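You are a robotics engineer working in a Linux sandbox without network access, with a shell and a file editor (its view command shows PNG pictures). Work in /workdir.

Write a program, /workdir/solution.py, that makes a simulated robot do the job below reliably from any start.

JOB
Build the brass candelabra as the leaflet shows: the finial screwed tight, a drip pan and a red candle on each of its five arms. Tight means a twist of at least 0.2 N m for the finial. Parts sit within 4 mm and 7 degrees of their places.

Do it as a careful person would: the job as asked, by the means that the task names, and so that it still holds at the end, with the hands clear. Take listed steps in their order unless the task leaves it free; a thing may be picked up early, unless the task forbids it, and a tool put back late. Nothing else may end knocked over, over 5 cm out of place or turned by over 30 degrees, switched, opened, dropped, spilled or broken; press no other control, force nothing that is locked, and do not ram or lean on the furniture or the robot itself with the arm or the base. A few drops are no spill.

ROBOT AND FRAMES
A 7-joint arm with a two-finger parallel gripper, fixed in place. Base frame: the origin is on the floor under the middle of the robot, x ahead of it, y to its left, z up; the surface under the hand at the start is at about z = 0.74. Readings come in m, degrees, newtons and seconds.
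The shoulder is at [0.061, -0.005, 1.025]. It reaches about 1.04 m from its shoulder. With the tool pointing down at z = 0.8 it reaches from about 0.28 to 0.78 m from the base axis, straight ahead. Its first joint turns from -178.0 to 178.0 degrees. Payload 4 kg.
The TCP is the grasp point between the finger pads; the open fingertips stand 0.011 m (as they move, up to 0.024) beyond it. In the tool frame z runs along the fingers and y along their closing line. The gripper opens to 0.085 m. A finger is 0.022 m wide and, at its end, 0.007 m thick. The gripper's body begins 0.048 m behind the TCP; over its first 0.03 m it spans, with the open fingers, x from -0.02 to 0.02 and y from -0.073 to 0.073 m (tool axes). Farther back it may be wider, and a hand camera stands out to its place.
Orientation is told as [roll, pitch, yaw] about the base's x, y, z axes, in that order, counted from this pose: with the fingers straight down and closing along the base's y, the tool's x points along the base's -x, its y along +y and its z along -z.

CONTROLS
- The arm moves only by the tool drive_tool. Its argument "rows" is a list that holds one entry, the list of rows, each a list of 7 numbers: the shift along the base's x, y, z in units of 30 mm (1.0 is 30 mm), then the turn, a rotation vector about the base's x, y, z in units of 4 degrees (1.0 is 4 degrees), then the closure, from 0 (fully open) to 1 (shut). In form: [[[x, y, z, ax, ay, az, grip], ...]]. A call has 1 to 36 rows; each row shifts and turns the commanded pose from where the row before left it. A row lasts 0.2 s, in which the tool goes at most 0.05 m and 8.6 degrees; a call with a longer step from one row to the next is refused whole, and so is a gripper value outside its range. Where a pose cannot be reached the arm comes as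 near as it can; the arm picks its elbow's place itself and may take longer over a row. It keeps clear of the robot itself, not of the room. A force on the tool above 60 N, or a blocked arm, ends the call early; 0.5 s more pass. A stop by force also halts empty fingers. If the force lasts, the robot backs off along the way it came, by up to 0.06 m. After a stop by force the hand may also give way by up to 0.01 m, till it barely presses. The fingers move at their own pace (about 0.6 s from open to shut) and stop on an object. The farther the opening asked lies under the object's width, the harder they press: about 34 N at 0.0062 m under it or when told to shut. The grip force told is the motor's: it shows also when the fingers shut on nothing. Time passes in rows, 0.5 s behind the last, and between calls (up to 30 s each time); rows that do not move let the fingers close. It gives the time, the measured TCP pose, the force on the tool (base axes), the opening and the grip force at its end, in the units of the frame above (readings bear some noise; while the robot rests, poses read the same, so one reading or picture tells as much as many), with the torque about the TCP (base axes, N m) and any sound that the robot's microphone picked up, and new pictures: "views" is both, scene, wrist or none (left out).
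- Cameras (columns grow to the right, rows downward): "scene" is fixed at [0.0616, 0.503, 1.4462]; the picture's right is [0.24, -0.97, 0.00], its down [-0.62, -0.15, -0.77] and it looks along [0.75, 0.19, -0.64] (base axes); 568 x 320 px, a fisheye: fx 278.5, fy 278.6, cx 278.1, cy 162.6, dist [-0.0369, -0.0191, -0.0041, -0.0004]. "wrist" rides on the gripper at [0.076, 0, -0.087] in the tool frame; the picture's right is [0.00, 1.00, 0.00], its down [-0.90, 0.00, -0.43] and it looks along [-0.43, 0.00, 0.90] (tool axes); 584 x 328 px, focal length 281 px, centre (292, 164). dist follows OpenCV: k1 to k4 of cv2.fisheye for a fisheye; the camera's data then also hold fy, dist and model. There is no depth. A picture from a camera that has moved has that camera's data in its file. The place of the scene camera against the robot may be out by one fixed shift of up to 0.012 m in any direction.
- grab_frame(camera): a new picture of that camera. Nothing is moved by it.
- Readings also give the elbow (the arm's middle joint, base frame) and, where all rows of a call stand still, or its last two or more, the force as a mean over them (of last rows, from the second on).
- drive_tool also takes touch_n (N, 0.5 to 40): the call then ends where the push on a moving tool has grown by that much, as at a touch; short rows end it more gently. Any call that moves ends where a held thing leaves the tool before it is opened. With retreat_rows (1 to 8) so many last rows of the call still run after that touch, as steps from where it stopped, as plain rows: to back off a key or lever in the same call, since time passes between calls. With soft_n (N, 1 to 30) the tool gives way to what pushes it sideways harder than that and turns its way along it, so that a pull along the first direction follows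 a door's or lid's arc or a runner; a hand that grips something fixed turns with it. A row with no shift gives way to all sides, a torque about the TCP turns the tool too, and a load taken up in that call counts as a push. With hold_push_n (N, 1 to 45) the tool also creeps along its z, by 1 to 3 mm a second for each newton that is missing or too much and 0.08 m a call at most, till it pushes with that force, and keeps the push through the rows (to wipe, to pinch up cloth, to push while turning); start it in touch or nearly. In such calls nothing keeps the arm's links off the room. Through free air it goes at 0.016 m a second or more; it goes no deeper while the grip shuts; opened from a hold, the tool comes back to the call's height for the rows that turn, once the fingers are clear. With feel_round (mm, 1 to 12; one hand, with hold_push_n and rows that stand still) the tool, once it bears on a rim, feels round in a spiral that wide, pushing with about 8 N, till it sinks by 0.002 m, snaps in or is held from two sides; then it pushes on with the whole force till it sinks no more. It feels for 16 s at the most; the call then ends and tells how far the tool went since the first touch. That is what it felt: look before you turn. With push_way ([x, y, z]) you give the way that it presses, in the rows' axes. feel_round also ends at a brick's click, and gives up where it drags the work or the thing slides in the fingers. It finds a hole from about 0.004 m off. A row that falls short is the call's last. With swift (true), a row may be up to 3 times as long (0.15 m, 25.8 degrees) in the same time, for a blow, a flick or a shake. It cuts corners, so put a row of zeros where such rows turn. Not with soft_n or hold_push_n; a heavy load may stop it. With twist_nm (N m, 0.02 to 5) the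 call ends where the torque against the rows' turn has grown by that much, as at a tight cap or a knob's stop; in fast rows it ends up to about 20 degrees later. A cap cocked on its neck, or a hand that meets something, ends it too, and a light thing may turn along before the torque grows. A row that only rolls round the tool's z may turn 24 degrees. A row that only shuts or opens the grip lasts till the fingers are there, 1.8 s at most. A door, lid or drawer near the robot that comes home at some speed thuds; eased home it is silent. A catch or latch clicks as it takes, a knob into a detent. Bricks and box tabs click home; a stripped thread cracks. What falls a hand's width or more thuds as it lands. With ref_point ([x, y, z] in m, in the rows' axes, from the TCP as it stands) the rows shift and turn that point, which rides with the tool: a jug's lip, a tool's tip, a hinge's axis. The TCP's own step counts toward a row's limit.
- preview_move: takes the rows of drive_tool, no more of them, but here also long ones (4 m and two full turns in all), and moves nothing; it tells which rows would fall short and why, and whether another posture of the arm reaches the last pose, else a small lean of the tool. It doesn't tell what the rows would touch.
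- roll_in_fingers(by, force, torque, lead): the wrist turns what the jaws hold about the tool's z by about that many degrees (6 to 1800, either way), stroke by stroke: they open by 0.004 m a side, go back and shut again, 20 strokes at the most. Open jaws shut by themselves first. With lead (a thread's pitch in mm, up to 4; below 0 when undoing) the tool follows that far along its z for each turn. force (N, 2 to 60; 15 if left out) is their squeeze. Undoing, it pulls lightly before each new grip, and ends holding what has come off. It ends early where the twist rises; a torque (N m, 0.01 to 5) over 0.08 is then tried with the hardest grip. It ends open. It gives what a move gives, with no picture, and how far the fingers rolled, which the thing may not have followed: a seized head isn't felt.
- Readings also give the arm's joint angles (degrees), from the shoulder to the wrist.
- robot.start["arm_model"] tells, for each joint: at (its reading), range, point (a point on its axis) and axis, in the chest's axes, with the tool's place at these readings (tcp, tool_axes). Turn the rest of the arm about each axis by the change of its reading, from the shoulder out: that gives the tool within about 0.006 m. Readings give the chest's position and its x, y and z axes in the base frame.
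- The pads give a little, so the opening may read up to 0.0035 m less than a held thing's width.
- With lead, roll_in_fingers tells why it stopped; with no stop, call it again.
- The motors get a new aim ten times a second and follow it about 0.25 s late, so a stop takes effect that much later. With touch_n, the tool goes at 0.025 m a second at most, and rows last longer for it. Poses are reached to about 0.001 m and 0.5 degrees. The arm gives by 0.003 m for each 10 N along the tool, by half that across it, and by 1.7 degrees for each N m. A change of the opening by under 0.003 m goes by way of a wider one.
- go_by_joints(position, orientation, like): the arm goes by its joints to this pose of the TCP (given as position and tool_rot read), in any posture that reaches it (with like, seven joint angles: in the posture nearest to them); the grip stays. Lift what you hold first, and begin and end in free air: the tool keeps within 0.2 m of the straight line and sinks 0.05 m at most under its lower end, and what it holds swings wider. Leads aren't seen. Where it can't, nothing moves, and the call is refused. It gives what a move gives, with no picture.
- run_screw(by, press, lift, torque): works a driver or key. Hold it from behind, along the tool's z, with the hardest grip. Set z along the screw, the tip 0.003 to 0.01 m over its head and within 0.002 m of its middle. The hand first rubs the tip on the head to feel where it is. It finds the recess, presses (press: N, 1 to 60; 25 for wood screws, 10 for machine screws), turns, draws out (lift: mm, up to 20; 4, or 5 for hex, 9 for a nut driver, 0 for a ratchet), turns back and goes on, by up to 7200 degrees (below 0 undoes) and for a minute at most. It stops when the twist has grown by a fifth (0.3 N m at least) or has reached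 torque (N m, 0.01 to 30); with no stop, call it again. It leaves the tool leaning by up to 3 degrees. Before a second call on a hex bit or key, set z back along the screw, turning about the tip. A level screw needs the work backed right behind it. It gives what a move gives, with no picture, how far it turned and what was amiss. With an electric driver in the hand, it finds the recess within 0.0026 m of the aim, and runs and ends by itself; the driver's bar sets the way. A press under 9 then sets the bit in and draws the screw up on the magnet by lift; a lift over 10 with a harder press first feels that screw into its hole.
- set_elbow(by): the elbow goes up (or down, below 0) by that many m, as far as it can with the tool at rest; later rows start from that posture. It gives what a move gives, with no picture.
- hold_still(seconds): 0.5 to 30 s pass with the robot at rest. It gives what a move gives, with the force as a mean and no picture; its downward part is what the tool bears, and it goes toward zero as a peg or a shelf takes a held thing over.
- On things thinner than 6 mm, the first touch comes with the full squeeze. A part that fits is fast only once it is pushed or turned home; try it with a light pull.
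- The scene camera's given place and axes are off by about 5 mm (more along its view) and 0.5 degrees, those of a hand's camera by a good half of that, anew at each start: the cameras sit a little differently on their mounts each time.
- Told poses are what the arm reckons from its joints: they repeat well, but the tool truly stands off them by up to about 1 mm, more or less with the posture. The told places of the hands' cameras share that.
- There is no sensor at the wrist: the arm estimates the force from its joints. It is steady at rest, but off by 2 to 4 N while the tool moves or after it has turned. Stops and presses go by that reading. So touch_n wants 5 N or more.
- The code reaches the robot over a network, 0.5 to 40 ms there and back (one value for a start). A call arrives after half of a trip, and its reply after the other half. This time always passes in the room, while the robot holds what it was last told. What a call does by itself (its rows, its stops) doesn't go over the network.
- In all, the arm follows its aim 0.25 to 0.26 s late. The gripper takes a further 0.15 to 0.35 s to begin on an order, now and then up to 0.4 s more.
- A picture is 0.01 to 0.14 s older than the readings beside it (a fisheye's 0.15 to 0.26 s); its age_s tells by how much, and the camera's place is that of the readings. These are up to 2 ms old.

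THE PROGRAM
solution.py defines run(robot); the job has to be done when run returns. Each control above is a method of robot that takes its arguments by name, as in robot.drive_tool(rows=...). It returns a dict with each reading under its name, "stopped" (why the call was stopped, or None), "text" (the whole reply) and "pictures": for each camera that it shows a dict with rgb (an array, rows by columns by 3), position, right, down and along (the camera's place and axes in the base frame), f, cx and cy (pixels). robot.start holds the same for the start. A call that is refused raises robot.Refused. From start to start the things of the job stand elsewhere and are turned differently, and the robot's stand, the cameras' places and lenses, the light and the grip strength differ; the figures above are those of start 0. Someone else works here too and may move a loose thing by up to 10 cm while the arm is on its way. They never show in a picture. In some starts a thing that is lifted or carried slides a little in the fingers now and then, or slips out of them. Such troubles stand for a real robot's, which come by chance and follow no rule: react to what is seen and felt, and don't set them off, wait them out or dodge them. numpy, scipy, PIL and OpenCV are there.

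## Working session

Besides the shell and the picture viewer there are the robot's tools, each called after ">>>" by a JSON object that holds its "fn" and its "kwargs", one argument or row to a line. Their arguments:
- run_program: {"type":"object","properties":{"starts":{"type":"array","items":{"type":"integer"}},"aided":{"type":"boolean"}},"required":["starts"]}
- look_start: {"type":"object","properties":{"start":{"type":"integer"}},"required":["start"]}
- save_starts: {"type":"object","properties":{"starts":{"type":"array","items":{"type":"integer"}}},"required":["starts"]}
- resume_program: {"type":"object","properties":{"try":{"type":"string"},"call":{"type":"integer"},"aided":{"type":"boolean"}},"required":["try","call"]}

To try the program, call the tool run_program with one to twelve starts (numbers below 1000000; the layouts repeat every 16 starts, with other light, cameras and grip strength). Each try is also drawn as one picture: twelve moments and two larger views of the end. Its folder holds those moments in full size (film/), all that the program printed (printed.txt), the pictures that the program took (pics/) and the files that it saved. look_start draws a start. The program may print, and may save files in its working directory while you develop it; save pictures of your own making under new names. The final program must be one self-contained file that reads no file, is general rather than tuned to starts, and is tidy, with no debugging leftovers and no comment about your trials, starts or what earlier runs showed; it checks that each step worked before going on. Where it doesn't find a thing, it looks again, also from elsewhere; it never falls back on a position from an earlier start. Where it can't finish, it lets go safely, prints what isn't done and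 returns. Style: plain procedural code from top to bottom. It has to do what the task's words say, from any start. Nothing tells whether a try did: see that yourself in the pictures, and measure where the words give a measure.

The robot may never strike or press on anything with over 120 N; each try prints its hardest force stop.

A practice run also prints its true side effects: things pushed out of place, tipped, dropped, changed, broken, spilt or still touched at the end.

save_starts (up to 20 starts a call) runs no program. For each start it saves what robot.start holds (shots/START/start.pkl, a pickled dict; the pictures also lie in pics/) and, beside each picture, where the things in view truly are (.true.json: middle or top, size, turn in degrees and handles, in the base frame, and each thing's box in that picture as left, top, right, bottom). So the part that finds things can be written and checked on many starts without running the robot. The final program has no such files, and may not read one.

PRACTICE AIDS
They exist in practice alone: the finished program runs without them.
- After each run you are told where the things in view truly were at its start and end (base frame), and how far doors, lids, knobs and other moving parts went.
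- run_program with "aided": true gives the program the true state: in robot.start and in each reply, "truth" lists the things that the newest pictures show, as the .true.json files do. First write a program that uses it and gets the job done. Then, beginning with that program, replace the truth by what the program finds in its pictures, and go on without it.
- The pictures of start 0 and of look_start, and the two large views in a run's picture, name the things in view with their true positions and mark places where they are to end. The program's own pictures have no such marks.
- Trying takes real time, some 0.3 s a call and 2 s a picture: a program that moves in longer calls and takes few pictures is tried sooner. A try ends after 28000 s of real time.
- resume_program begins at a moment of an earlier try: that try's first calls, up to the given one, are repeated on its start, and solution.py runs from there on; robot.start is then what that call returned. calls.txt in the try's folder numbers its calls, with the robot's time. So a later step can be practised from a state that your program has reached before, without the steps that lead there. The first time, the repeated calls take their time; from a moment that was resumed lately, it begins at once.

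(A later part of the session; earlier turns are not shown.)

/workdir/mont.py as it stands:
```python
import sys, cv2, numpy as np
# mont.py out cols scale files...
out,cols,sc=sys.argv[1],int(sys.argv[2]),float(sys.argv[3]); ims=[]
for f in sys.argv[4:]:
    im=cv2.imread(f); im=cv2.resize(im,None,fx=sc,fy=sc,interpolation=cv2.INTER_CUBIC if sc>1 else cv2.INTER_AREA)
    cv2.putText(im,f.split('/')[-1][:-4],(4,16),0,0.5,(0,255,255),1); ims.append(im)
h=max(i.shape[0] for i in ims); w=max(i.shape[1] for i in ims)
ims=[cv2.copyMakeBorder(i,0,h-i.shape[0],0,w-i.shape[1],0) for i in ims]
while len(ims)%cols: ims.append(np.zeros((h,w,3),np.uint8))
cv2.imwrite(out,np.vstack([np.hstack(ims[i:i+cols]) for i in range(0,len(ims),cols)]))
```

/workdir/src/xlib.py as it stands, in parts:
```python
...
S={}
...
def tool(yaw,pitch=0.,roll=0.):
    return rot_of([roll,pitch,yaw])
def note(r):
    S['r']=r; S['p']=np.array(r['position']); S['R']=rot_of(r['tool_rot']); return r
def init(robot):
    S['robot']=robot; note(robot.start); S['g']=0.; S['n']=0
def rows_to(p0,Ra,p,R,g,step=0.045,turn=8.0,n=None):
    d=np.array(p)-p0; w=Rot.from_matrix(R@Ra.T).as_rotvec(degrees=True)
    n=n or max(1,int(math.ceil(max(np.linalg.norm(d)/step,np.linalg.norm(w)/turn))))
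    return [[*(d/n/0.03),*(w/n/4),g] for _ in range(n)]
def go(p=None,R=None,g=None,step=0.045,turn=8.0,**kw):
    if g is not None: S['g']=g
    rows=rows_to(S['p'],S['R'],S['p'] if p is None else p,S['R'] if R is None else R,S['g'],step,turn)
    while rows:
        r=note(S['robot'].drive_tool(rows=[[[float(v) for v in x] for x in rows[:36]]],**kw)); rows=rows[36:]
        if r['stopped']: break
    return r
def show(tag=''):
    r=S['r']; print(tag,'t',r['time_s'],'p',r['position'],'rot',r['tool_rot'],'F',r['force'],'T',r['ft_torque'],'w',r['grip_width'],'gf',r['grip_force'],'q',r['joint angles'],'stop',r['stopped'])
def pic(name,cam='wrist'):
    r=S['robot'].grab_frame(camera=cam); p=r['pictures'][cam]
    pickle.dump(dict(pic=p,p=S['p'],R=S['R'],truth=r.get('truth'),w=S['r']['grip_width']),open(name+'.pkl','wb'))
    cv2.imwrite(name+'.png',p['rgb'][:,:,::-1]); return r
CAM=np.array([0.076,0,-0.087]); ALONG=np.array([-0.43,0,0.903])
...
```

View /workdir/runs/003_start0/film.png

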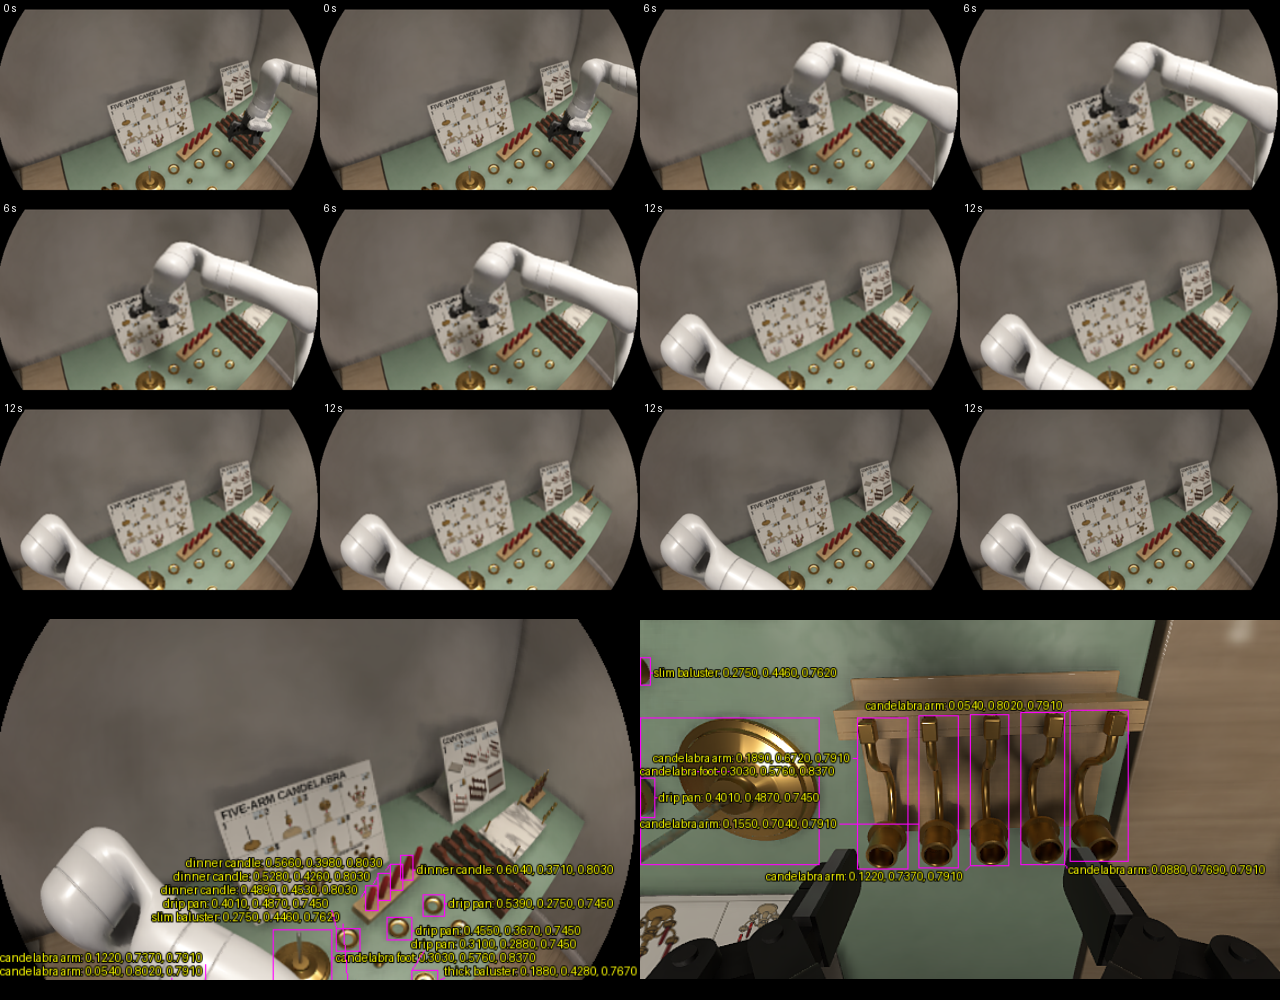

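```bash
cd /workdir; D=runs/004_start0; python3 - <<'E'
import cv2,numpy as np
D='/workdir/runs/004_start0/'
ims=[]
for n in ['thick','hub','hub2','cover','slim','pan']:
    im=cv2.imread(D+n+'.png')[::-1,::-1][64:264,172:412]
    ims.append(cv2.resize(im,None,fx=2.5,fy=2.5,interpolation=cv2.INTER_CUBIC))
cv2.imwrite('/workdir/v/t.png',np.vstack([np.hstack(ims[:3]),np.hstack(ims[3:])]))
ims=[]
for n in ['candle','arms','arms2','arms3','foot','rod']:
    im=cv2.imread(D+n+'.png')[::-1,::-1]
    ims.append(cv2.resize(im,None,fx=1.5,fy=1.5,interpolation=cv2.INTER_CUBIC))
cv2.imwrite('/workdir/v/t2.png',np.vstack([np.hstack(ims[i:i+2]) for i in (0,2,4)]))
E
```

```text
(no output)
```

View /workdir/v/t.png

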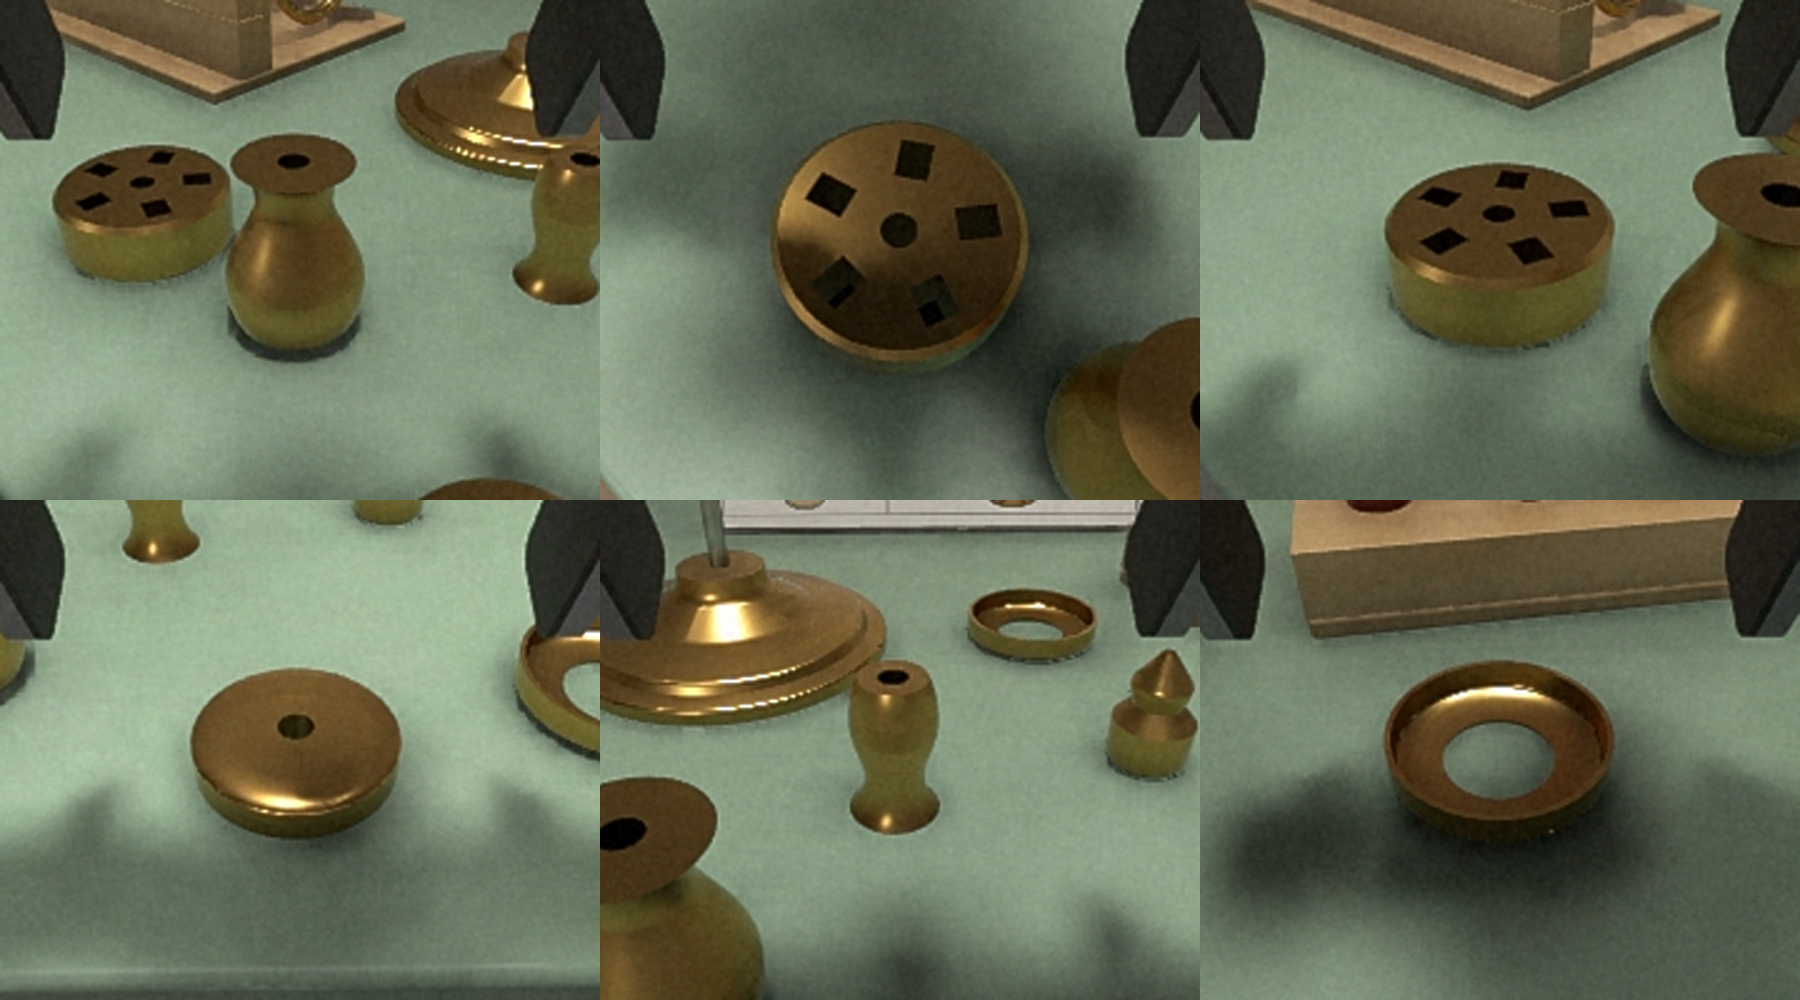

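View /workdir/v/t2.png

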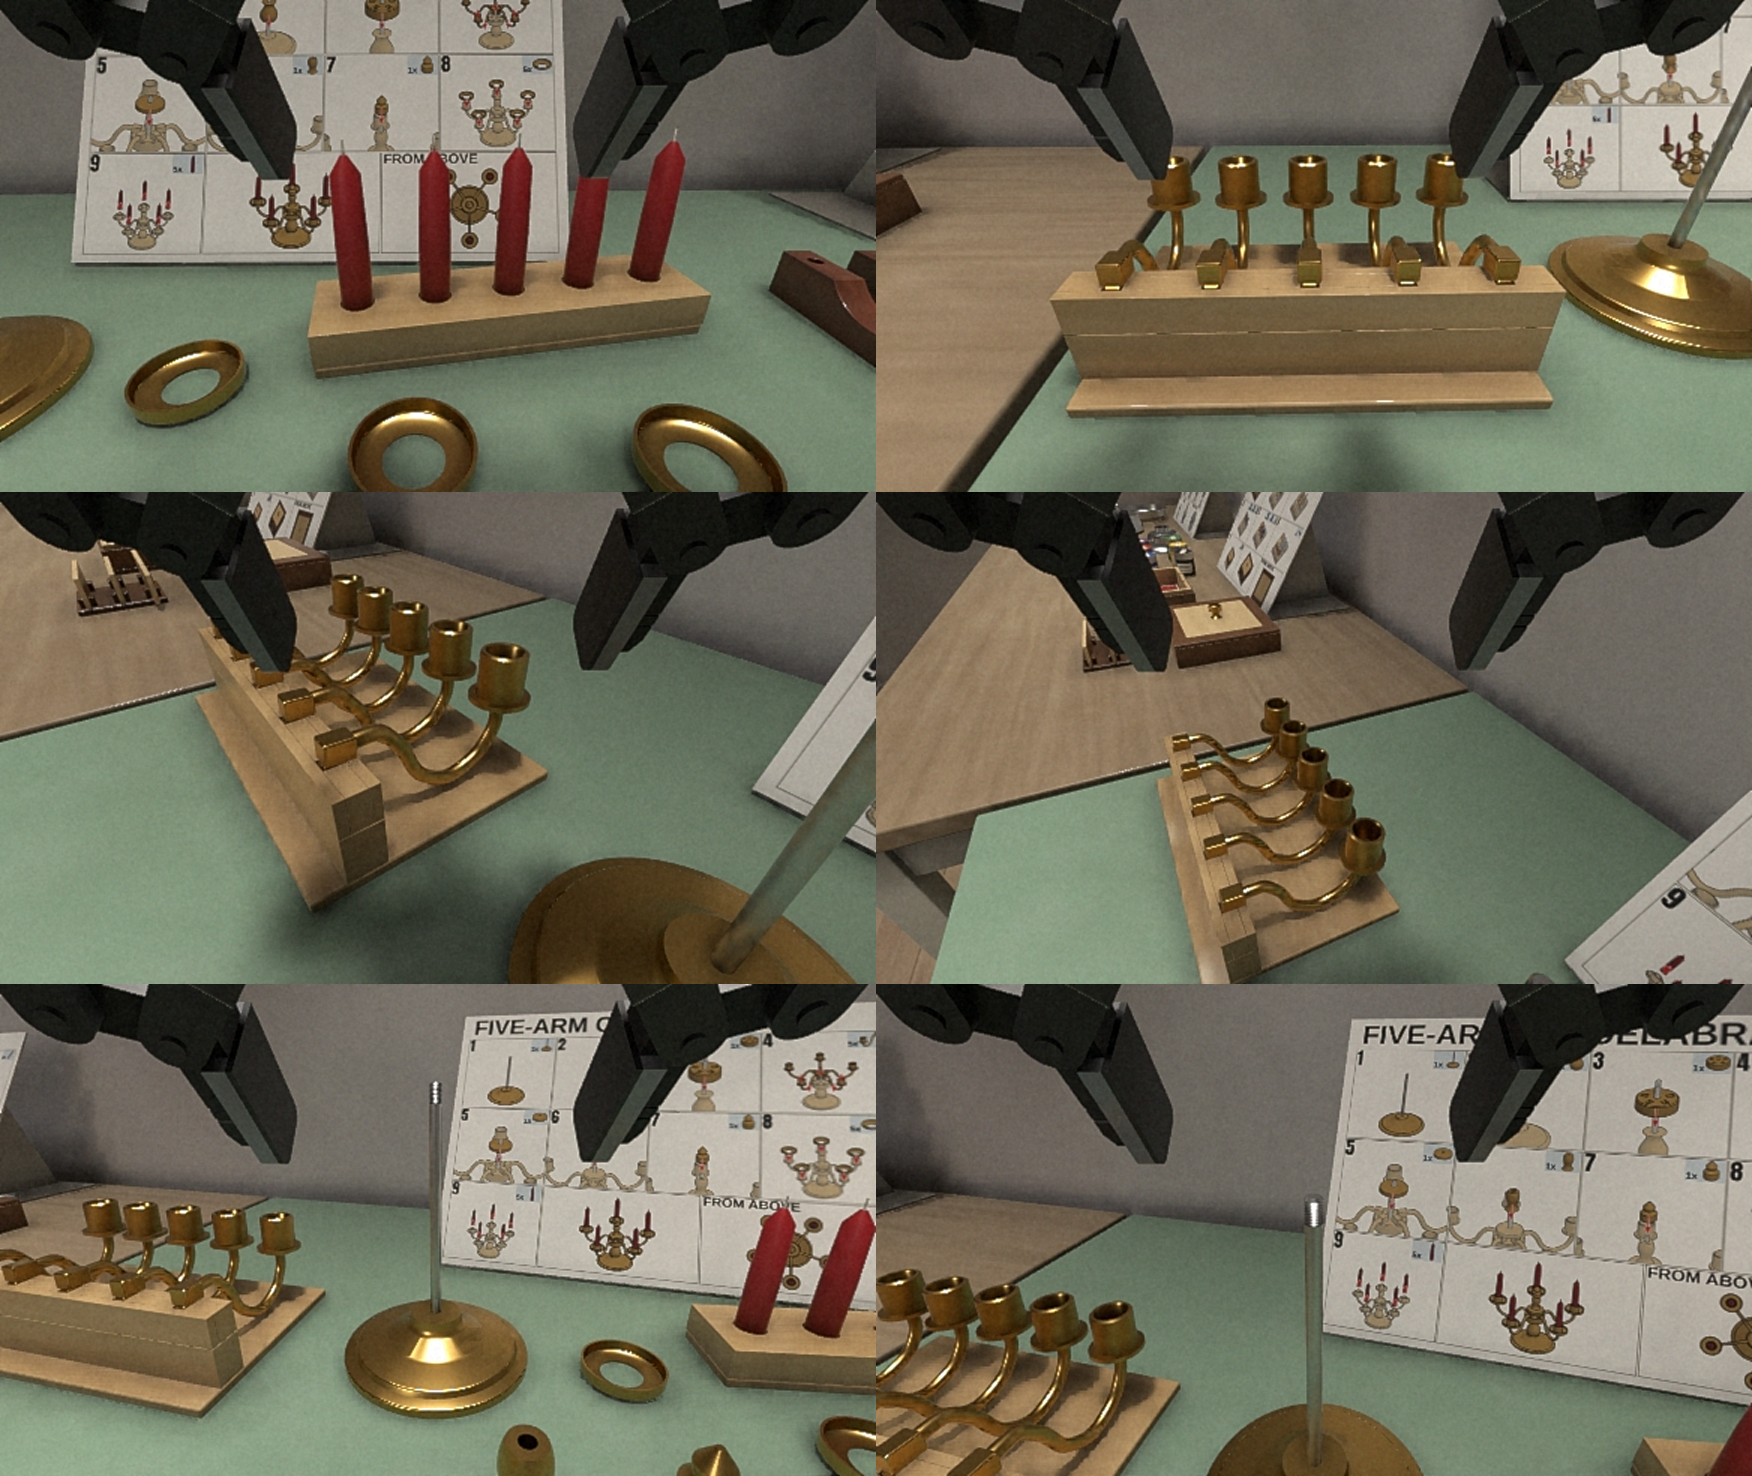

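```bash
cd /workdir; cat > src/x3.py <<'E'
def over(t,head,lean,dist,spin=0):
    """camera on the upper side; fingers lean by `lean` towards heading `head`"""
    R=tool(head-180,lean)@Rot.from_euler('z',spin,degrees=True).as_matrix()
    return np.array(t)-dist*(R@ALONG)-R@CAM,R
def run(robot):
    init(robot)
    go([0.3,0.35,1.05],tool(-60)); show()
    go([0.3,0.35,1.05],tool(-130)); show('a')
    note(robot.hold_still(seconds=1)); show('still')
    for i in range(3):
        go([0.3,0.35,1.05],tool(-130)); show('corr')
    for i in range(3):
        note(robot.drive_tool(rows=[[[0.01,0,0,0,0,0,0]]])); show('+0.3mm x')
    for i in range(3):
        note(robot.drive_tool(rows=[[[0,0,0,0,0,0,0]]])); show('zero')
    for i in range(3):
        note(robot.drive_tool(rows=[[[0,0,0,0.05,0,0,0]]])); show('+0.2deg x')
    k=0
    for t,head,lean,d in [([0.25,0.42,0.75],50,25,0.42),([0.25,0.42,0.75],50,0,0.35),([0.25,0.42,0.75],110,0,0.35),([0.25,0.42,0.75],170,0,0.35),([0.25,0.42,0.75],200,10,0.35),
          ([0.25,0.42,0.75],120,30,0.33),([0.25,0.42,0.75],50,40,0.38),([0.25,0.42,0.75],-10,30,0.35),([0.25,0.42,0.75],-40,0,0.35),([0.25,0.42,0.75],-100,0,0.35),
          ([0.18,0.42,0.75],-100,0,0.25),([0.18,0.42,0.75],-40,10,0.24),([0.18,0.42,0.75],20,25,0.24),([0.18,0.42,0.75],70,0,0.24),([0.18,0.42,0.75],130,20,0.24),([0.18,0.42,0.75],190,0,0.24),
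          ([0.34,0.38,0.75],190,0,0.24),([0.34,0.38,0.75],120,15,0.24),([0.34,0.38,0.75],50,0,0.24),([0.34,0.38,0.75],-20,25,0.24)]:
        p,R=over(t,head,lean,d); go(p,R); note(robot.hold_still(seconds=0.5)); show(f'v{k}'); print('   err',np.round((S['p']-p)*1000,1)); pic(f'v{k:02d}'); k+=1
    go([0.3,0.33,0.93],tool(-130))
    for g in (0.25,0.5,0.75,1.0):
        go(g=g); note(robot.hold_still(seconds=1.0)); show('g'); pic(f'g{int(g*100):03d}')
    go([0.25,0.45,1.1],tool(-130,25),g=0.5); pic('s0','scene')
    go([0.45,0.55,1.15],tool(-40,0),g=0.5); pic('s1','scene')
    go([0.45,0.55,1.15],tool(-130,0),g=0.5); pic('s2','scene')
E
cat src/xlib.py src/x3.py > solution.py
```

```text
(no output)
```

>>> {"fn": "run_program", "kwargs": {
  "starts": [0],
  "aided": true
}}

```text
start 0: the program ran to its end; ended at 100 s after 94 calls; force stops 0; side effects: none; picture: runs/005_start0/film.png
truly, at the start (base frame, m): candelabra foot middle [0.303, 0.576, 0.837], turned -55.0 degrees; thick baluster middle [0.188, 0.428, 0.767], turned -45.0 degrees; five socket hub middle [0.134, 0.475, 0.751], turned -66.0 degrees; hub cover middle [0.232, 0.335, 0.745], turned -24.0 degrees; slim baluster middle [0.275, 0.446, 0.762], turned -39.0 degrees; candelabra arm middle [0.054, 0.802, 0.791], turned 46.0 degrees; drip pan middle [0.401, 0.487, 0.745], turned -68.0 degrees; dinner candle middle [0.489, 0.453, 0.803], turned -36.0 degrees; candelabra arm middle [0.088, 0.769, 0.791], turned 46.0 degrees; drip pan middle [0.455, 0.367, 0.745], turned -60.0 degrees; dinner candle middle [0.528, 0.426, 0.803], turned -36.0 degrees; candelabra arm middle [0.122, 0.737, 0.791], turned 46.0 degrees; drip pan middle [0.539, 0.275, 0.745], turned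 -63.0 degrees; dinner candle middle [0.566, 0.398, 0.803], turned -36.0 degrees; candelabra arm middle [0.155, 0.704, 0.791], turned 46.0 degrees; drip pan middle [0.31, 0.288, 0.745], turned -46.0 degrees
truly, at the end (base frame, m): candelabra foot middle [0.303, 0.576, 0.837], turned -55.0 degrees; thick baluster middle [0.188, 0.428, 0.767], turned -45.0 degrees; five socket hub middle [0.134, 0.475, 0.751], turned -66.0 degrees; hub cover middle [0.232, 0.335, 0.745], turned -24.0 degrees; slim baluster middle [0.275, 0.446, 0.762], turned -39.0 degrees; candelabra arm middle [0.054, 0.802, 0.791], turned 46.0 degrees; drip pan middle [0.401, 0.487, 0.745], turned -68.0 degrees; dinner candle middle [0.489, 0.453, 0.803], turned -36.0 degrees; candelabra arm middle [0.088, 0.769, 0.791], turned 46.0 degrees; drip pan middle [0.455, 0.367, 0.745], turned -60.0 degrees; dinner candle middle [0.528, 0.426, 0.803], turned -36.0 degrees; candelabra arm middle [0.122, 0.737, 0.791], turned 46.0 degrees; drip pan middle [0.539, 0.275, 0.745], turned -63.0 degrees; dinner candle middle [0.566, 0.398, 0.803], turned -36.0 degrees; candelabra arm middle [0.155, 0.704, 0.791], turned 46.0 degrees; drip pan middle [0.31, 0.288, 0.745], turned -46.0 degrees
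 [-0.1 -0.2 -0.2]
v11 t 54.8 p [0.183, 0.418, 0.8825] rot [0.0, 9.9, 139.8] F [-0.7, 0.8, 0.8] T [-0.35, -0.27, -0.41] w 0.0851 gf 0.1 q [76.5, 31.1, -4.5, 98.1, 13.0, 56.7, -128.4] stop None
   err [-0.3  0.7  0. ]
v12 t 57.9 p [0.1514, 0.4097, 0.8792] rot [0.0, 25.0, -159.9] F [1.2, 2.0, 0.4] T [-0.46, 0.15, -0.7] w 0.0851 gf 0.1 q [88.9, 24.7, -7.7, 117.7, 45.1, 40.5, -111.3] stop None
   err [-0.2  0.   0.1]
v13 t 60.9 p [0.1897, 0.4453, 0.8802] rot [-0.1, 0.3, -110.1] F [0.5, 1.3, 1.0] T [-0.41, 0.08, -0.46] w 0.0851 gf 0.0 q [42.3, 41.8, -51.6, 96.3, 37.1, 60.1, -36.0] stop None
   err [ 0.4 -0.3  0.5]
v14 t 64.0 p [0.1923, 0.4052, 0.8805] rot [0.2, 20.0, -49.9] F [0.6, 1.0, 1.4] T [-0.3, 0.12, -0.2] w 0.0851 gf 0.1 q [12.5, 50.9, -76.9, 113.0, 48.4, 46.9, 21.0] stop None
   err [ 0.2 -0.4 -0.7]
v15 t 67.2 p [0.1533, 0.4157, 0.88] rot [-0.1, -0.1, 10.2] F [1.7, -0.5, 0.1] T [0.05, 0.32, -0.06] w 0.0851 gf 0.0 q [34.3, 55.1, -79.6, 103.1, 57.1, 74.3, 60.8] stop None
   err [0.1 0.4 0.3]
v16 t 69.5 p [0.313, 0.3752, 0.8796] rot [0.0, -0.1, 9.8] F [0.7, 0.2, -0.5] T [-0.2, 0.14, -0.07] w 0.0851 gf 0.0 q [14.8, 58.9, -81.2, 98.1, 59.9, 78.3, 82.5] stop None
   err [-0.2 -0.1 -0.1]
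v17 t 72.9 p [0.3433, 0.3741, 0.8817] rot [0.0, 15.0, -59.8] F [-0.7, 0.9, -0.2] T [-0.1, -0.12, -0.33] w 0.0851 gf 0.0 q [2.5, 54.3, -74.6, 100.3, 47.4, 58.5, 31.6] stop None
   err [-0.4  0.4 -0.6]
v18 t 76.4 p [0.3576, 0.401, 0.8804] rot [0.1, 0.1, -130.2] F [-0.6, 1.3, 0.7] T [-0.23, -0.24, -0.39] w 0.0851 gf 0.0 q [25.2, 45.0, -49.6, 88.7, 37.0, 63.7, -33.5] stop None
   err [0.1 0.2 0.7]
v19 t 79.9 p [0.3122, 0.3898, 0.8786] rot [0.2, 25.0, 160.2] F [1.8, 1.6, 0.6] T [-0.37, 0.14, -0.61] w 0.0851 gf 0.1 q [59.6, 34.8, -20.5, 100.7, 43.9, 58.6, -124.6] stop None
   err [ 0.6 -0.5 -0.5]
g t 85.1 p [0.2997, 0.3299, 0.9304] rot [-0.3, -0.1, -130.0] F [1.5, 1.7, 0.2] T [-0.25, 0.18, -0.49] w 0.064 gf 0.1 q [17.6, 30.5, -53.0, 102.5, 27.3, 61.0, -30.5] stop None
g t 87.7 p [0.2997, 0.3299, 0.9304] rot [-0.3, -0.1, -130.0] F [1.6, 2.0, -0.3] T [-0.32, 0.19, -0.5] w 0.042 gf 0.0 q [17.6, 30.5, -53.0, 102.5, 27.3, 61.0, -30.5] stop None
g t 90.4 p [0.2997, 0.3299, 0.9304] rot [-0.3, -0.1, -130.0] F [1.8, 1.1, -0.3] T [-0.22, 0.21, -0.48] w 0.0213 gf 0.1 q [17.6, 30.5, -53.0, 102.5, 27.3, 61.0, -30.5] stop None
g t 93.0 p [0.2997, 0.3299, 0.9304] rot [-0.3, -0.1, -130.0] F [1.7, 1.3, 0.1] T [-0.29, 0.19, -0.5] w 0.0 gf 25.7 q [17.6, 30.5, -53.0, 102.5, 27.3, 61.0, -30.5] stop None
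```

```bash
cd /workdir; cut -c1-220 runs/005_start0/printed.txt
```

```text
 t 2.1 p [0.3001, 0.3495, 1.0506] rot [0.3, 0.0, -60.1] F [-0.2, 1.4, -1.2] T [-0.17, -0.1, -0.32] w 0.0851 gf 0.1 q [40.7, 17.3, -20.2, 86.2, 6.2, 77.3, 58.6] stop None
a t 4.5 p [0.3001, 0.3512, 1.0497] rot [-0.4, 0.1, -130.1] F [-0.6, 1.4, -0.3] T [-0.31, -0.21, -0.45] w 0.0851 gf 0.2 q [48.8, 16.7, -8.6, 86.2, 2.1, 77.1, -7.6] stop None
still t 6.0 p [0.3004, 0.3511, 1.0496] rot [-0.4, 0.1, -129.9] F [-0.1, 1.5, 0.0] T [-0.29, -0.11, -0.42] w 0.0851 gf 0.1 q [48.7, 16.7, -8.7, 86.2, 2.1, 77.1, -7.4] stop None
corr t 6.7 p [0.2998, 0.3495, 1.0496] rot [0.0, -0.2, -129.9] F [-0.4, 2.1, -0.4] T [-0.4, -0.13, -0.46] w 0.0851 gf 0.0 q [49.0, 16.8, -8.7, 86.1, 2.5, 77.5, -7.7] stop None
corr t 7.4 p [0.2999, 0.3495, 1.0498] rot [0.0, -0.2, -129.9] F [-0.2, 2.1, -0.3] T [-0.38, -0.1, -0.5] w 0.0851 gf 0.0 q [49.0, 16.7, -8.7, 86.1, 2.5, 77.5, -7.7] stop None
corr t 8.1 p [0.3006, 0.3507, 1.0507] rot [0.3, 0.2, -130.4] F [0.5, 1.3, -0.8] T [-0.34, -0.01, -0.55] w 0.0851 gf 0.0 q [49.3, 16.6, -8.6, 86.1, 2.8, 77.3, -8.5] stop None
+0.3mm x t 8.8 p [0.3005, 0.3507, 1.0507] rot [0.3, 0.2, -130.4] F [0.4, 1.5, -0.9] T [-0.37, -0.01, -0.58] w 0.0851 gf 0.0 q [49.3, 16.6, -8.6, 86.1, 2.8, 77.3, -8.5] stop None
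+0.3mm x t 9.5 p [0.3006, 0.3507, 1.0507] rot [0.3, 0.2, -130.4] F [0.5, 1.2, -1.0] T [-0.34, 0.01, -0.57] w 0.0851 gf 0.0 q [49.3, 16.6, -8.6, 86.1, 2.8, 77.3, -8.5] stop None
+0.3mm x t 10.2 p [0.3006, 0.3507, 1.0507] rot [0.3, 0.2, -130.4] F [0.5, 1.1, -1.1] T [-0.3, 0.03, -0.56] w 0.0851 gf 0.0 q [49.3, 16.6, -8.6, 86.1, 2.8, 77.3, -8.5] stop None
zero t 11.0 p [0.3005, 0.3507, 1.0507] rot [0.3, 0.2, -130.4] F [0.6, 0.9, -1.0] T [-0.27, 0.04, -0.57] w 0.0851 gf 0.0 q [49.3, 16.6, -8.6, 86.1, 2.8, 77.3, -8.5] stop None
zero t 11.7 p [0.3006, 0.3507, 1.0507] rot [0.3, 0.2, -130.4] F [0.6, 0.9, -1.0] T [-0.28, 0.05, -0.55] w 0.0851 gf 0.0 q [49.3, 16.6, -8.6, 86.1, 2.8, 77.3, -8.5] stop None
zero t 12.4 p [0.3005, 0.3507, 1.0507] rot [0.3, 0.2, -130.4] F [0.5, 0.9, -1.1] T [-0.29, 0.04, -0.56] w 0.0851 gf 0.0 q [49.3, 16.6, -8.6, 86.1, 2.8, 77.3, -8.5] stop None
+0.2deg x t 13.1 p [0.3006, 0.3507, 1.0507] rot [-0.1, 0.5, -130.4] F [-0.8, 0.5, -0.1] T [-0.24, -0.14, -0.56] w 0.0851 gf 0.0 q [48.9, 16.4, -8.6, 86.4, 2.4, 76.9, -8.1] stop None
+0.2deg x t 13.8 p [0.3006, 0.3506, 1.0507] rot [-0.1, 0.5, -130.4] F [-0.9, 0.7, -0.2] T [-0.26, -0.13, -0.57] w 0.0851 gf 0.2 q [48.9, 16.4, -8.6, 86.5, 2.4, 76.9, -8.1] stop None
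+0.2deg x t 14.5 p [0.3006, 0.3506, 1.0507] rot [-0.1, 0.5, -130.4] F [-0.7, 0.5, 0.1] T [-0.22, -0.13, -0.57] w 0.0851 gf 0.1 q [48.9, 16.4, -8.6, 86.5, 2.4, 76.9, -8.1] stop None
v0 t 16.8 p [0.232, 0.398, 1.0584] rot [-0.2, 25.2, -129.8] F [-0.6, 1.1, 0.1] T [-0.28, -0.12, -0.53] w 0.0851 gf 0.1 q [59.5, 2.3, -14.1, 107.7, 13.6, 47.5, -30.4] stop None
   err [ 0.5 -0.  -0.7]
v1 t 19.4 p [0.2982, 0.4769, 0.979] rot [0.1, 0.0, -130.2] F [-0.1, 2.2, 0.0] T [-0.46, -0.16, -0.45] w 0.0851 gf 0.0 q [57.4, 34.0, -10.8, 72.6, 6.3, 74.0, -18.3] stop None
   err [ 0.3 -0.2 -0. ]
v2 t 22.5 p [0.2245, 0.4899, 0.9801] rot [0.1, 0.0, -70.0] F [0.7, 0.8, 0.0] T [-0.12, 0.06, -0.28] w 0.0851 gf 0.1 q [56.5, 33.7, -26.0, 75.9, 14.7, 73.6, 27.2] stop None
   err [-0.  -0.1  1. ]
v3 t 25.7 p [0.1766, 0.4334, 0.9785] rot [0.1, -0.1, -9.9] F [1.1, 1.2, 0.3] T [-0.24, 0.14, -0.14] w 0.0851 gf 0.0 q [46.7, 28.6, -43.2, 90.2, 20.6, 69.3, 76.5] stop None
   err [-0.   0.5 -0.5]
v4 t 28.0 p [0.2187, 0.4082, 0.9887] rot [0.0, 10.3, 20.0] F [-0.2, 1.8, -2.5] T [-0.37, 0.1, 0.05] w 0.0851 gf 0.0 q [32.5, 35.4, -53.3, 83.8, 19.0, 79.2, 114.1] stop None
   err [ 0.3 -0.3  0.2]
v5 t 31.8 p [0.2737, 0.3788, 0.966] rot [-0.4, 30.0, -60.2] F [-0.8, 1.3, 0.8] T [-0.5, -0.12, -0.22] w 0.0851 gf 0.1 q [5.5, 25.5, -47.1, 107.9, -14.3, 45.4, 81.1] stop None
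   err [-0.5  0.7  0.3]
v6 t 36.1 p [0.1871, 0.3454, 1.0017] rot [0.0, 40.0, -129.8] F [-1.3, 0.5, -0.2] T [-0.25, -0.05, -0.57] w 0.0851 gf 0.0 q [-0.2, -23.4, -64.2, 135.5, -29.3, 17.8, 5.7] stop None
   err [-0.1  0.2 -0.7]
v7 t 43.6 p [0.2002, 0.4284, 0.9858] rot [0.3, 30.2, 170.1] F [0.0, 0.9, 0.1] T [-0.34, -0.02, -0.5] w 0.0851 gf 0.1 q [79.7, 26.8, -17.3, 92.7, 38.1, 75.1, -120.5] stop None
   err [-0.6 -0.3  0.2]
v8 t 46.4 p [0.3074, 0.3726, 0.9795] rot [-0.2, -0.3, 140.0] F [-1.0, 1.3, 1.6] T [-0.32, -0.12, -0.49] w 0.0851 gf 0.0 q [45.4, 23.1, -15.3, 91.1, 6.2, 66.5, -102.0] stop None
   err [0.3 0.5 0.5]
v9 t 49.5 p [0.2372, 0.3467, 0.9784] rot [0.0, -0.1, 79.7] F [-1.4, 1.1, -0.6] T [-0.2, -0.1, -0.27] w 0.0851 gf 0.0 q [59.1, 15.2, -4.6, 102.0, 1.3, 62.8, -164.3] stop None
   err [ 0.1  0.1 -0.6]
v10 t 51.6 p [0.1744, 0.3888, 0.8886] rot [0.2, 0.2, 80.2] F [1.4, 1.5, 1.9] T [-0.32, 0.12, -0.3] w 0.0851 gf 0.0 q [74.8, 24.2, 2.1, 107.8, -1.4, 48.2, -171.8] stop None
   err [-0.1 -0.2 -0.2]
v11 t 54.8 p [0.183, 0.418, 0.8825] rot [0.0, 9.9, 139.8] F [-0.7, 0.8, 0.8] T [-0.35, -0.27, -0.41] w 0.0851 gf 0.1 q [76.5, 31.1, -4.5, 98.1, 13.0, 56.7, -128.4] stop None
   err [-0.3  0.7  0. ]
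v12 t 57.9 p [0.1514, 0.4097, 0.8792] rot [0.0, 25.0, -159.9] F [1.2, 2.0, 0.4] T [-0.46, 0.15, -0.7] w 0.0851 gf 0.1 q [88.9, 24.7, -7.7, 117.7, 45.1, 40.5, -111.3] stop None
   err [-0.2  0.   0.1]
v13 t 60.9 p [0.1897, 0.4453, 0.8802] rot [-0.1, 0.3, -110.1] F [0.5, 1.3, 1.0] T [-0.41, 0.08, -0.46] w 0.0851 gf 0.0 q [42.3, 41.8, -51.6, 96.3, 37.1, 60.1, -36.0] stop None
   err [ 0.4 -0.3  0.5]
v14 t 64.0 p [0.1923, 0.4052, 0.8805] rot [0.2, 20.0, -49.9] F [0.6, 1.0, 1.4] T [-0.3, 0.12, -0.2] w 0.0851 gf 0.1 q [12.5, 50.9, -76.9, 113.0, 48.4, 46.9, 21.0] stop None
   err [ 0.2 -0.4 -0.7]
v15 t 67.2 p [0.1533, 0.4157, 0.88] rot [-0.1, -0.1, 10.2] F [1.7, -0.5, 0.1] T [0.05, 0.32, -0.06] w 0.0851 gf 0.0 q [34.3, 55.1, -79.6, 103.1, 57.1, 74.3, 60.8] stop None
   err [0.1 0.4 0.3]
v16 t 69.5 p [0.313, 0.3752, 0.8796] rot [0.0, -0.1, 9.8] F [0.7, 0.2, -0.5] T [-0.2, 0.14, -0.07] w 0.0851 gf 0.0 q [14.8, 58.9, -81.2, 98.1, 59.9, 78.3, 82.5] stop None
   err [-0.2 -0.1 -0.1]
v17 t 72.9 p [0.3433, 0.3741, 0.8817] rot [0.0, 15.0, -59.8] F [-0.7, 0.9, -0.2] T [-0.1, -0.12, -0.33] w 0.0851 gf 0.0 q [2.5, 54.3, -74.6, 100.3, 47.4, 58.5, 31.6] stop None
   err [-0.4  0.4 -0.6]
v18 t 76.4 p [0.3576, 0.401, 0.8804] rot [0.1, 0.1, -130.2] F [-0.6, 1.3, 0.7] T [-0.23, -0.24, -0.39] w 0.0851 gf 0.0 q [25.2, 45.0, -49.6, 88.7, 37.0, 63.7, -33.5] stop None
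   err [0.1 0.2 0.7]
v19 t 79.9 p [0.3122, 0.3898, 0.8786] rot [0.2, 25.0, 160.2] F [1.8, 1.6, 0.6] T [-0.37, 0.14, -0.61] w 0.0851 gf 0.1 q [59.6, 34.8, -20.5, 100.7, 43.9, 58.6, -124.6] stop None
   err [ 0.6 -0.5 -0.5]
g t 85.1 p [0.2997, 0.3299, 0.9304] rot [-0.3, -0.1, -130.0] F [1.5, 1.7, 0.2] T [-0.25, 0.18, -0.49] w 0.064 gf 0.1 q [17.6, 30.5, -53.0, 102.5, 27.3, 61.0, -30.5] stop None
g t 87.7 p [0.2997, 0.3299, 0.9304] rot [-0.3, -0.1, -130.0] F [1.6, 2.0, -0.3] T [-0.32, 0.19, -0.5] w 0.042 gf 0.0 q [17.6, 30.5, -53.0, 102.5, 27.3, 61.0, -30.5] stop None
g t 90.4 p [0.2997, 0.3299, 0.9304] rot [-0.3, -0.1, -130.0] F [1.8, 1.1, -0.3] T [-0.22, 0.21, -0.48] w 0.0213 gf 0.1 q [17.6, 30.5, -53.0, 102.5, 27.3, 61.0, -30.5] stop None
g t 93.0 p [0.2997, 0.3299, 0.9304] rot [-0.3, -0.1, -130.0] F [1.7, 1.3, 0.1] T [-0.29, 0.19, -0.5] w 0.0 gf 25.7 q [17.6, 30.5, -53.0, 102.5, 27.3, 61.0, -30.5] stop None
```

```bash
cd /workdir; cat > src/x4.py <<'E'
def run(robot):
    init(robot)
    C=dict(p=S['p'].copy(),R=S['R'].copy())
    def mv(tag,p,R,n=None,**kw):
        rows=rows_to(C['p'],C['R'],p,R,0.,n=n); C['p']=np.array(p,float); C['R']=R
        t0=S['r']['time_s']
        note(robot.drive_tool(rows=[[[float(v) for v in x] for x in rows]],**kw))
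        print(f'{tag:8s}',np.round((S['p']-C['p'])*1000,1),np.round(Rot.from_matrix(S['R']@R.T).as_rotvec(degrees=True),2),round(S['r']['time_s']-t0,1),S['r']['joint angles'] if tag=='long' else '',S['r']['force'],S['r']['stopped'])
    mv('long',[0.3,0.35,1.05],tool(-60))
    for p,R in [([0.3,0.56,1.04],tool(-120,25)),([0.2,0.4,0.9],tool(-120)),([0.33,0.55,1.0],tool(-120)),([0.45,0.35,0.95],tool(-140,20)),([0.33,0.55,1.02],tool(-120,35))]:
        mv('up',[*C['p'][:2],1.03],C['R'])
        p=np.array(p); mv('long',p,R)
        p=p-[0,0,0.006]; mv('6mm/2',p,R,2)
        p=p-[0,0,0.003]; mv('3mm/1',p,R,1)
        p=p-[0.0004,0,0.003]; mv('lat',p,R,1)
        p=p-[0,0,0.010]; mv('touch',p,R,1,touch_n=8)
        p=p-[0,0,0.005]; mv('5mm/5',p,R,5)
        p=p-[0,0,0.008]; mv('8mm/2',p,R,2)
E
cat src/xlib.py src/x4.py > solution.py; python3 mont.py v/t.png 2 1.5 runs/005_start0/{s0,s1,s2,g050,v00,v13}.png
```

```text
(no output)
```

>>> {"fn": "run_program", "kwargs": {
  "starts": [0],
  "aided": true
}}

```text
start 0: the program ran to its end; ended at 46 s after 41 calls; force stops 0; side effects: none; picture: runs/006_start0/film.png
truly, at the start (base frame, m): candelabra foot middle [0.303, 0.576, 0.837], turned -55.0 degrees; thick baluster middle [0.188, 0.428, 0.767], turned -45.0 degrees; five socket hub middle [0.134, 0.475, 0.751], turned -66.0 degrees; hub cover middle [0.232, 0.335, 0.745], turned -24.0 degrees; slim baluster middle [0.275, 0.446, 0.762], turned -39.0 degrees; candelabra arm middle [0.054, 0.802, 0.791], turned 46.0 degrees; drip pan middle [0.401, 0.487, 0.745], turned -68.0 degrees; dinner candle middle [0.489, 0.453, 0.803], turned -36.0 degrees; candelabra arm middle [0.088, 0.769, 0.791], turned 46.0 degrees; drip pan middle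 [0.455, 0.367, 0.745], turned -60.0 degrees; dinner candle middle [0.528, 0.426, 0.803], turned -36.0 degrees; candelabra arm middle [0.122, 0.737, 0.791], turned 46.0 degrees; drip pan middle [0.539, 0.275, 0.745], turned -63.0 degrees; dinner candle middle [0.566, 0.398, 0.803], turned -36.0 degrees; candelabra arm middle [0.155, 0.704, 0.791], turned 46.0 degrees; drip pan middle [0.31, 0.288, 0.745], turned -46.0 degrees
truly, at the end (base frame, m): candelabra foot middle [0.303, 0.576, 0.837], turned -55.0 degrees; thick baluster middle [0.188, 0.428, 0.767], turned -45.0 degrees; five socket hub middle [0.134, 0.475, 0.751], turned -66.0 degrees; hub cover middle [0.232, 0.335, 0.745], turned -24.0 degrees; slim baluster middle [0.275, 0.446, 0.762], turned -39.0 degrees; candelabra arm middle [0.054, 0.802, 0.791], turned 46.0 degrees; drip pan middle [0.401, 0.487, 0.745], turned -68.0 degrees; dinner candle middle [0.489, 0.453, 0.803], turned -36.0 degrees; candelabra arm middle [0.088, 0.769, 0.791], turned 46.0 degrees; drip pan middle [0.455, 0.367, 0.745], turned -60.0 degrees; dinner candle middle [0.528, 0.426, 0.803], turned -36.0 degrees; candelabra arm middle [0.122, 0.737, 0.791], turned 46.0 degrees; dinner candle middle [0.566, 0.398, 0.803], turned -36.0 degrees; candelabra arm middle [0.155, 0.704, 0.791], turned 46.0 degrees; drip pan middle [0.31, 0.288, 0.745], turned -46.0 degrees; candelabra arm middle [0.189, 0.672, 0.791], turned 46.0 degrees
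5 -0.1] [ 0.22 -0.02 -0.16] 0.8  [1.7, -0.7, -1.2] None
long     [-0.1 -0.9 -0.4] [ 0.11 -0.41 -0.1 ] 1.7 [65.3, 25.3, -7.5, 103.8, 4.6, 51.0, -15.2] [-0.2, 1.2, -1.1] None
6mm/2    [ 0.1 -1.3 -0.1] [-0.04  0.14 -0.1 ] 0.9  [0.7, 1.0, 0.6] None
3mm/1    [ 0.1 -0.8 -0.3] [-0.09  0.05 -0.1 ] 0.7  [-0.8, 0.1, 1.0] None
lat      [ 0.6 -0.7 -0.1] [-0.09  0.05 -0.1 ] 0.7  [-0.5, 0.7, -0.5] None
touch    [ 0.4 -0.8 -0.3] [-0.09  0.05 -0.1 ] 0.9  [1.8, 0.0, -0.2] None
5mm/5    [ 0.4 -0.6 -0.2] [-0.04  0.14 -0.1 ] 1.6  [2.0, 0.5, -0.2] None
8mm/2    [ 0.4 -0.7 -0.1] [-0.09  0.05 -0.1 ] 0.9  [2.3, 0.9, -0.7] None
up       [ 0.3 -1.2  0. ] [ 0.14  0.04 -0.1 ] 1.3  [2.8, 0.7, -1.5] None
long     [ 0.4 -1.1 -0.5] [-0.21  0.24 -0.2 ] 1.5 [61.0, 45.7, -6.9, 46.5, 4.8, 88.3, -6.2] [0.4, -1.7, -0.8] None
6mm/2    [ 0.6 -0.9 -0.2] [-0.09  0.05 -0.1 ] 0.9  [1.9, -0.4, -0.4] None
3mm/1    [ 0.4 -0.9  0.6] [-0.04  0.14 -0.1 ] 0.7  [1.1, 0.4, -0.2] None
lat      [ 1.1 -0.9  0.1] [-0.04  0.14 -0.1 ] 0.7  [1.1, 1.4, -0.5] None
touch    [ 0.3 -1.2  0.1] [-0.04  0.14 -0.1 ] 1.0  [0.3, -0.5, -0.2] None
5mm/5    [ 0.4 -0.8  0.3] [-0.04  0.14 -0.1 ] 1.5  [-0.4, -1.1, -0.3] None
8mm/2    [ 0.3 -0.9 -0.1] [-0.04  0.14 -0.1 ] 0.9  [-0.7, 0.4, -0.3] None
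up       [-0.3 -1.1  0.4] [ 0.05  0.09 -0.1 ] 0.9  [0.2, 0.1, -2.6] None
long     [1.1 0.6 0.3] [ 0.07  0.06 -0.17] 2.5 [41.7, 22.0, -0.7, 101.6, 1.7, 36.4, -3.7] [-0.3, -0.7, 0.7] None
6mm/2    [ 0.3 -0.6  0.4] [ 0.07  0.06 -0.17] 1.7  [-0.8, -1.8, 1.4] None
3mm/1    [ 0.6 -0.7  0.1] [ 0.07  0.06 -0.17] 0.7  [-0.3, -1.7, 1.2] None
lat      [ 1.1 -0.2  0.7] [ 0.14 -0.02 -0.17] 0.7  [-0.1, -3.0, 1.1] None
touch    [ 0.3 -0.6  0.4] [-0.   0.  -0.2] 1.0  [0.6, 0.7, -0.1] None
5mm/5    [ 0.7 -0.3  1. ] [ 0.07  0.06 -0.17] 1.5  [-0.7, 2.1, -1.9] None
8mm/2    [ 0.7 -0.2  0.2] [ 0.07  0.06 -0.17] 0.9  [-0.6, 2.5, -0.8] None
up       [ 0.6 -0.6  0.8] [ 0.14 -0.02 -0.17] 1.1  [-0.5, 1.6, -3.3] None
long     [ 0.2 -0.4  0.3] [-0.09  0.05 -0.1 ] 1.9 [60.9, 21.9, -6.1, 95.0, 11.8, 28.9, -14.6] [-0.7, -0.4, -3.3] None
6mm/2    [ 0.6 -0.5  0. ] [-0.05  0.12 -0.14] 0.9  [0.2, 2.2, -1.3] None
3mm/1    [ 0.3 -0.4 -0.2] [ 0.04  0.07 -0.14] 0.7  [-0.3, 1.8, -0.6] None
lat      [ 0.7 -0.7  0.5] [-0.05  0.12 -0.14] 0.7  [0.1, 1.9, -1.6] None
touch    [ 0.8 -0.3 -0. ] [ 0.04  0.07 -0.14] 0.9  [1.7, -0.2, 0.7] None
5mm/5    [ 0.5 -0.7  0.4] [-0.05  0.12 -0.14] 1.5  [1.0, -0.4, -0.1] None
8mm/2    [ 0.7 -0.7 -0. ] [ 0.04  0.07 -0.14] 0.9  [0.6, -1.7, 0.3] None
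```

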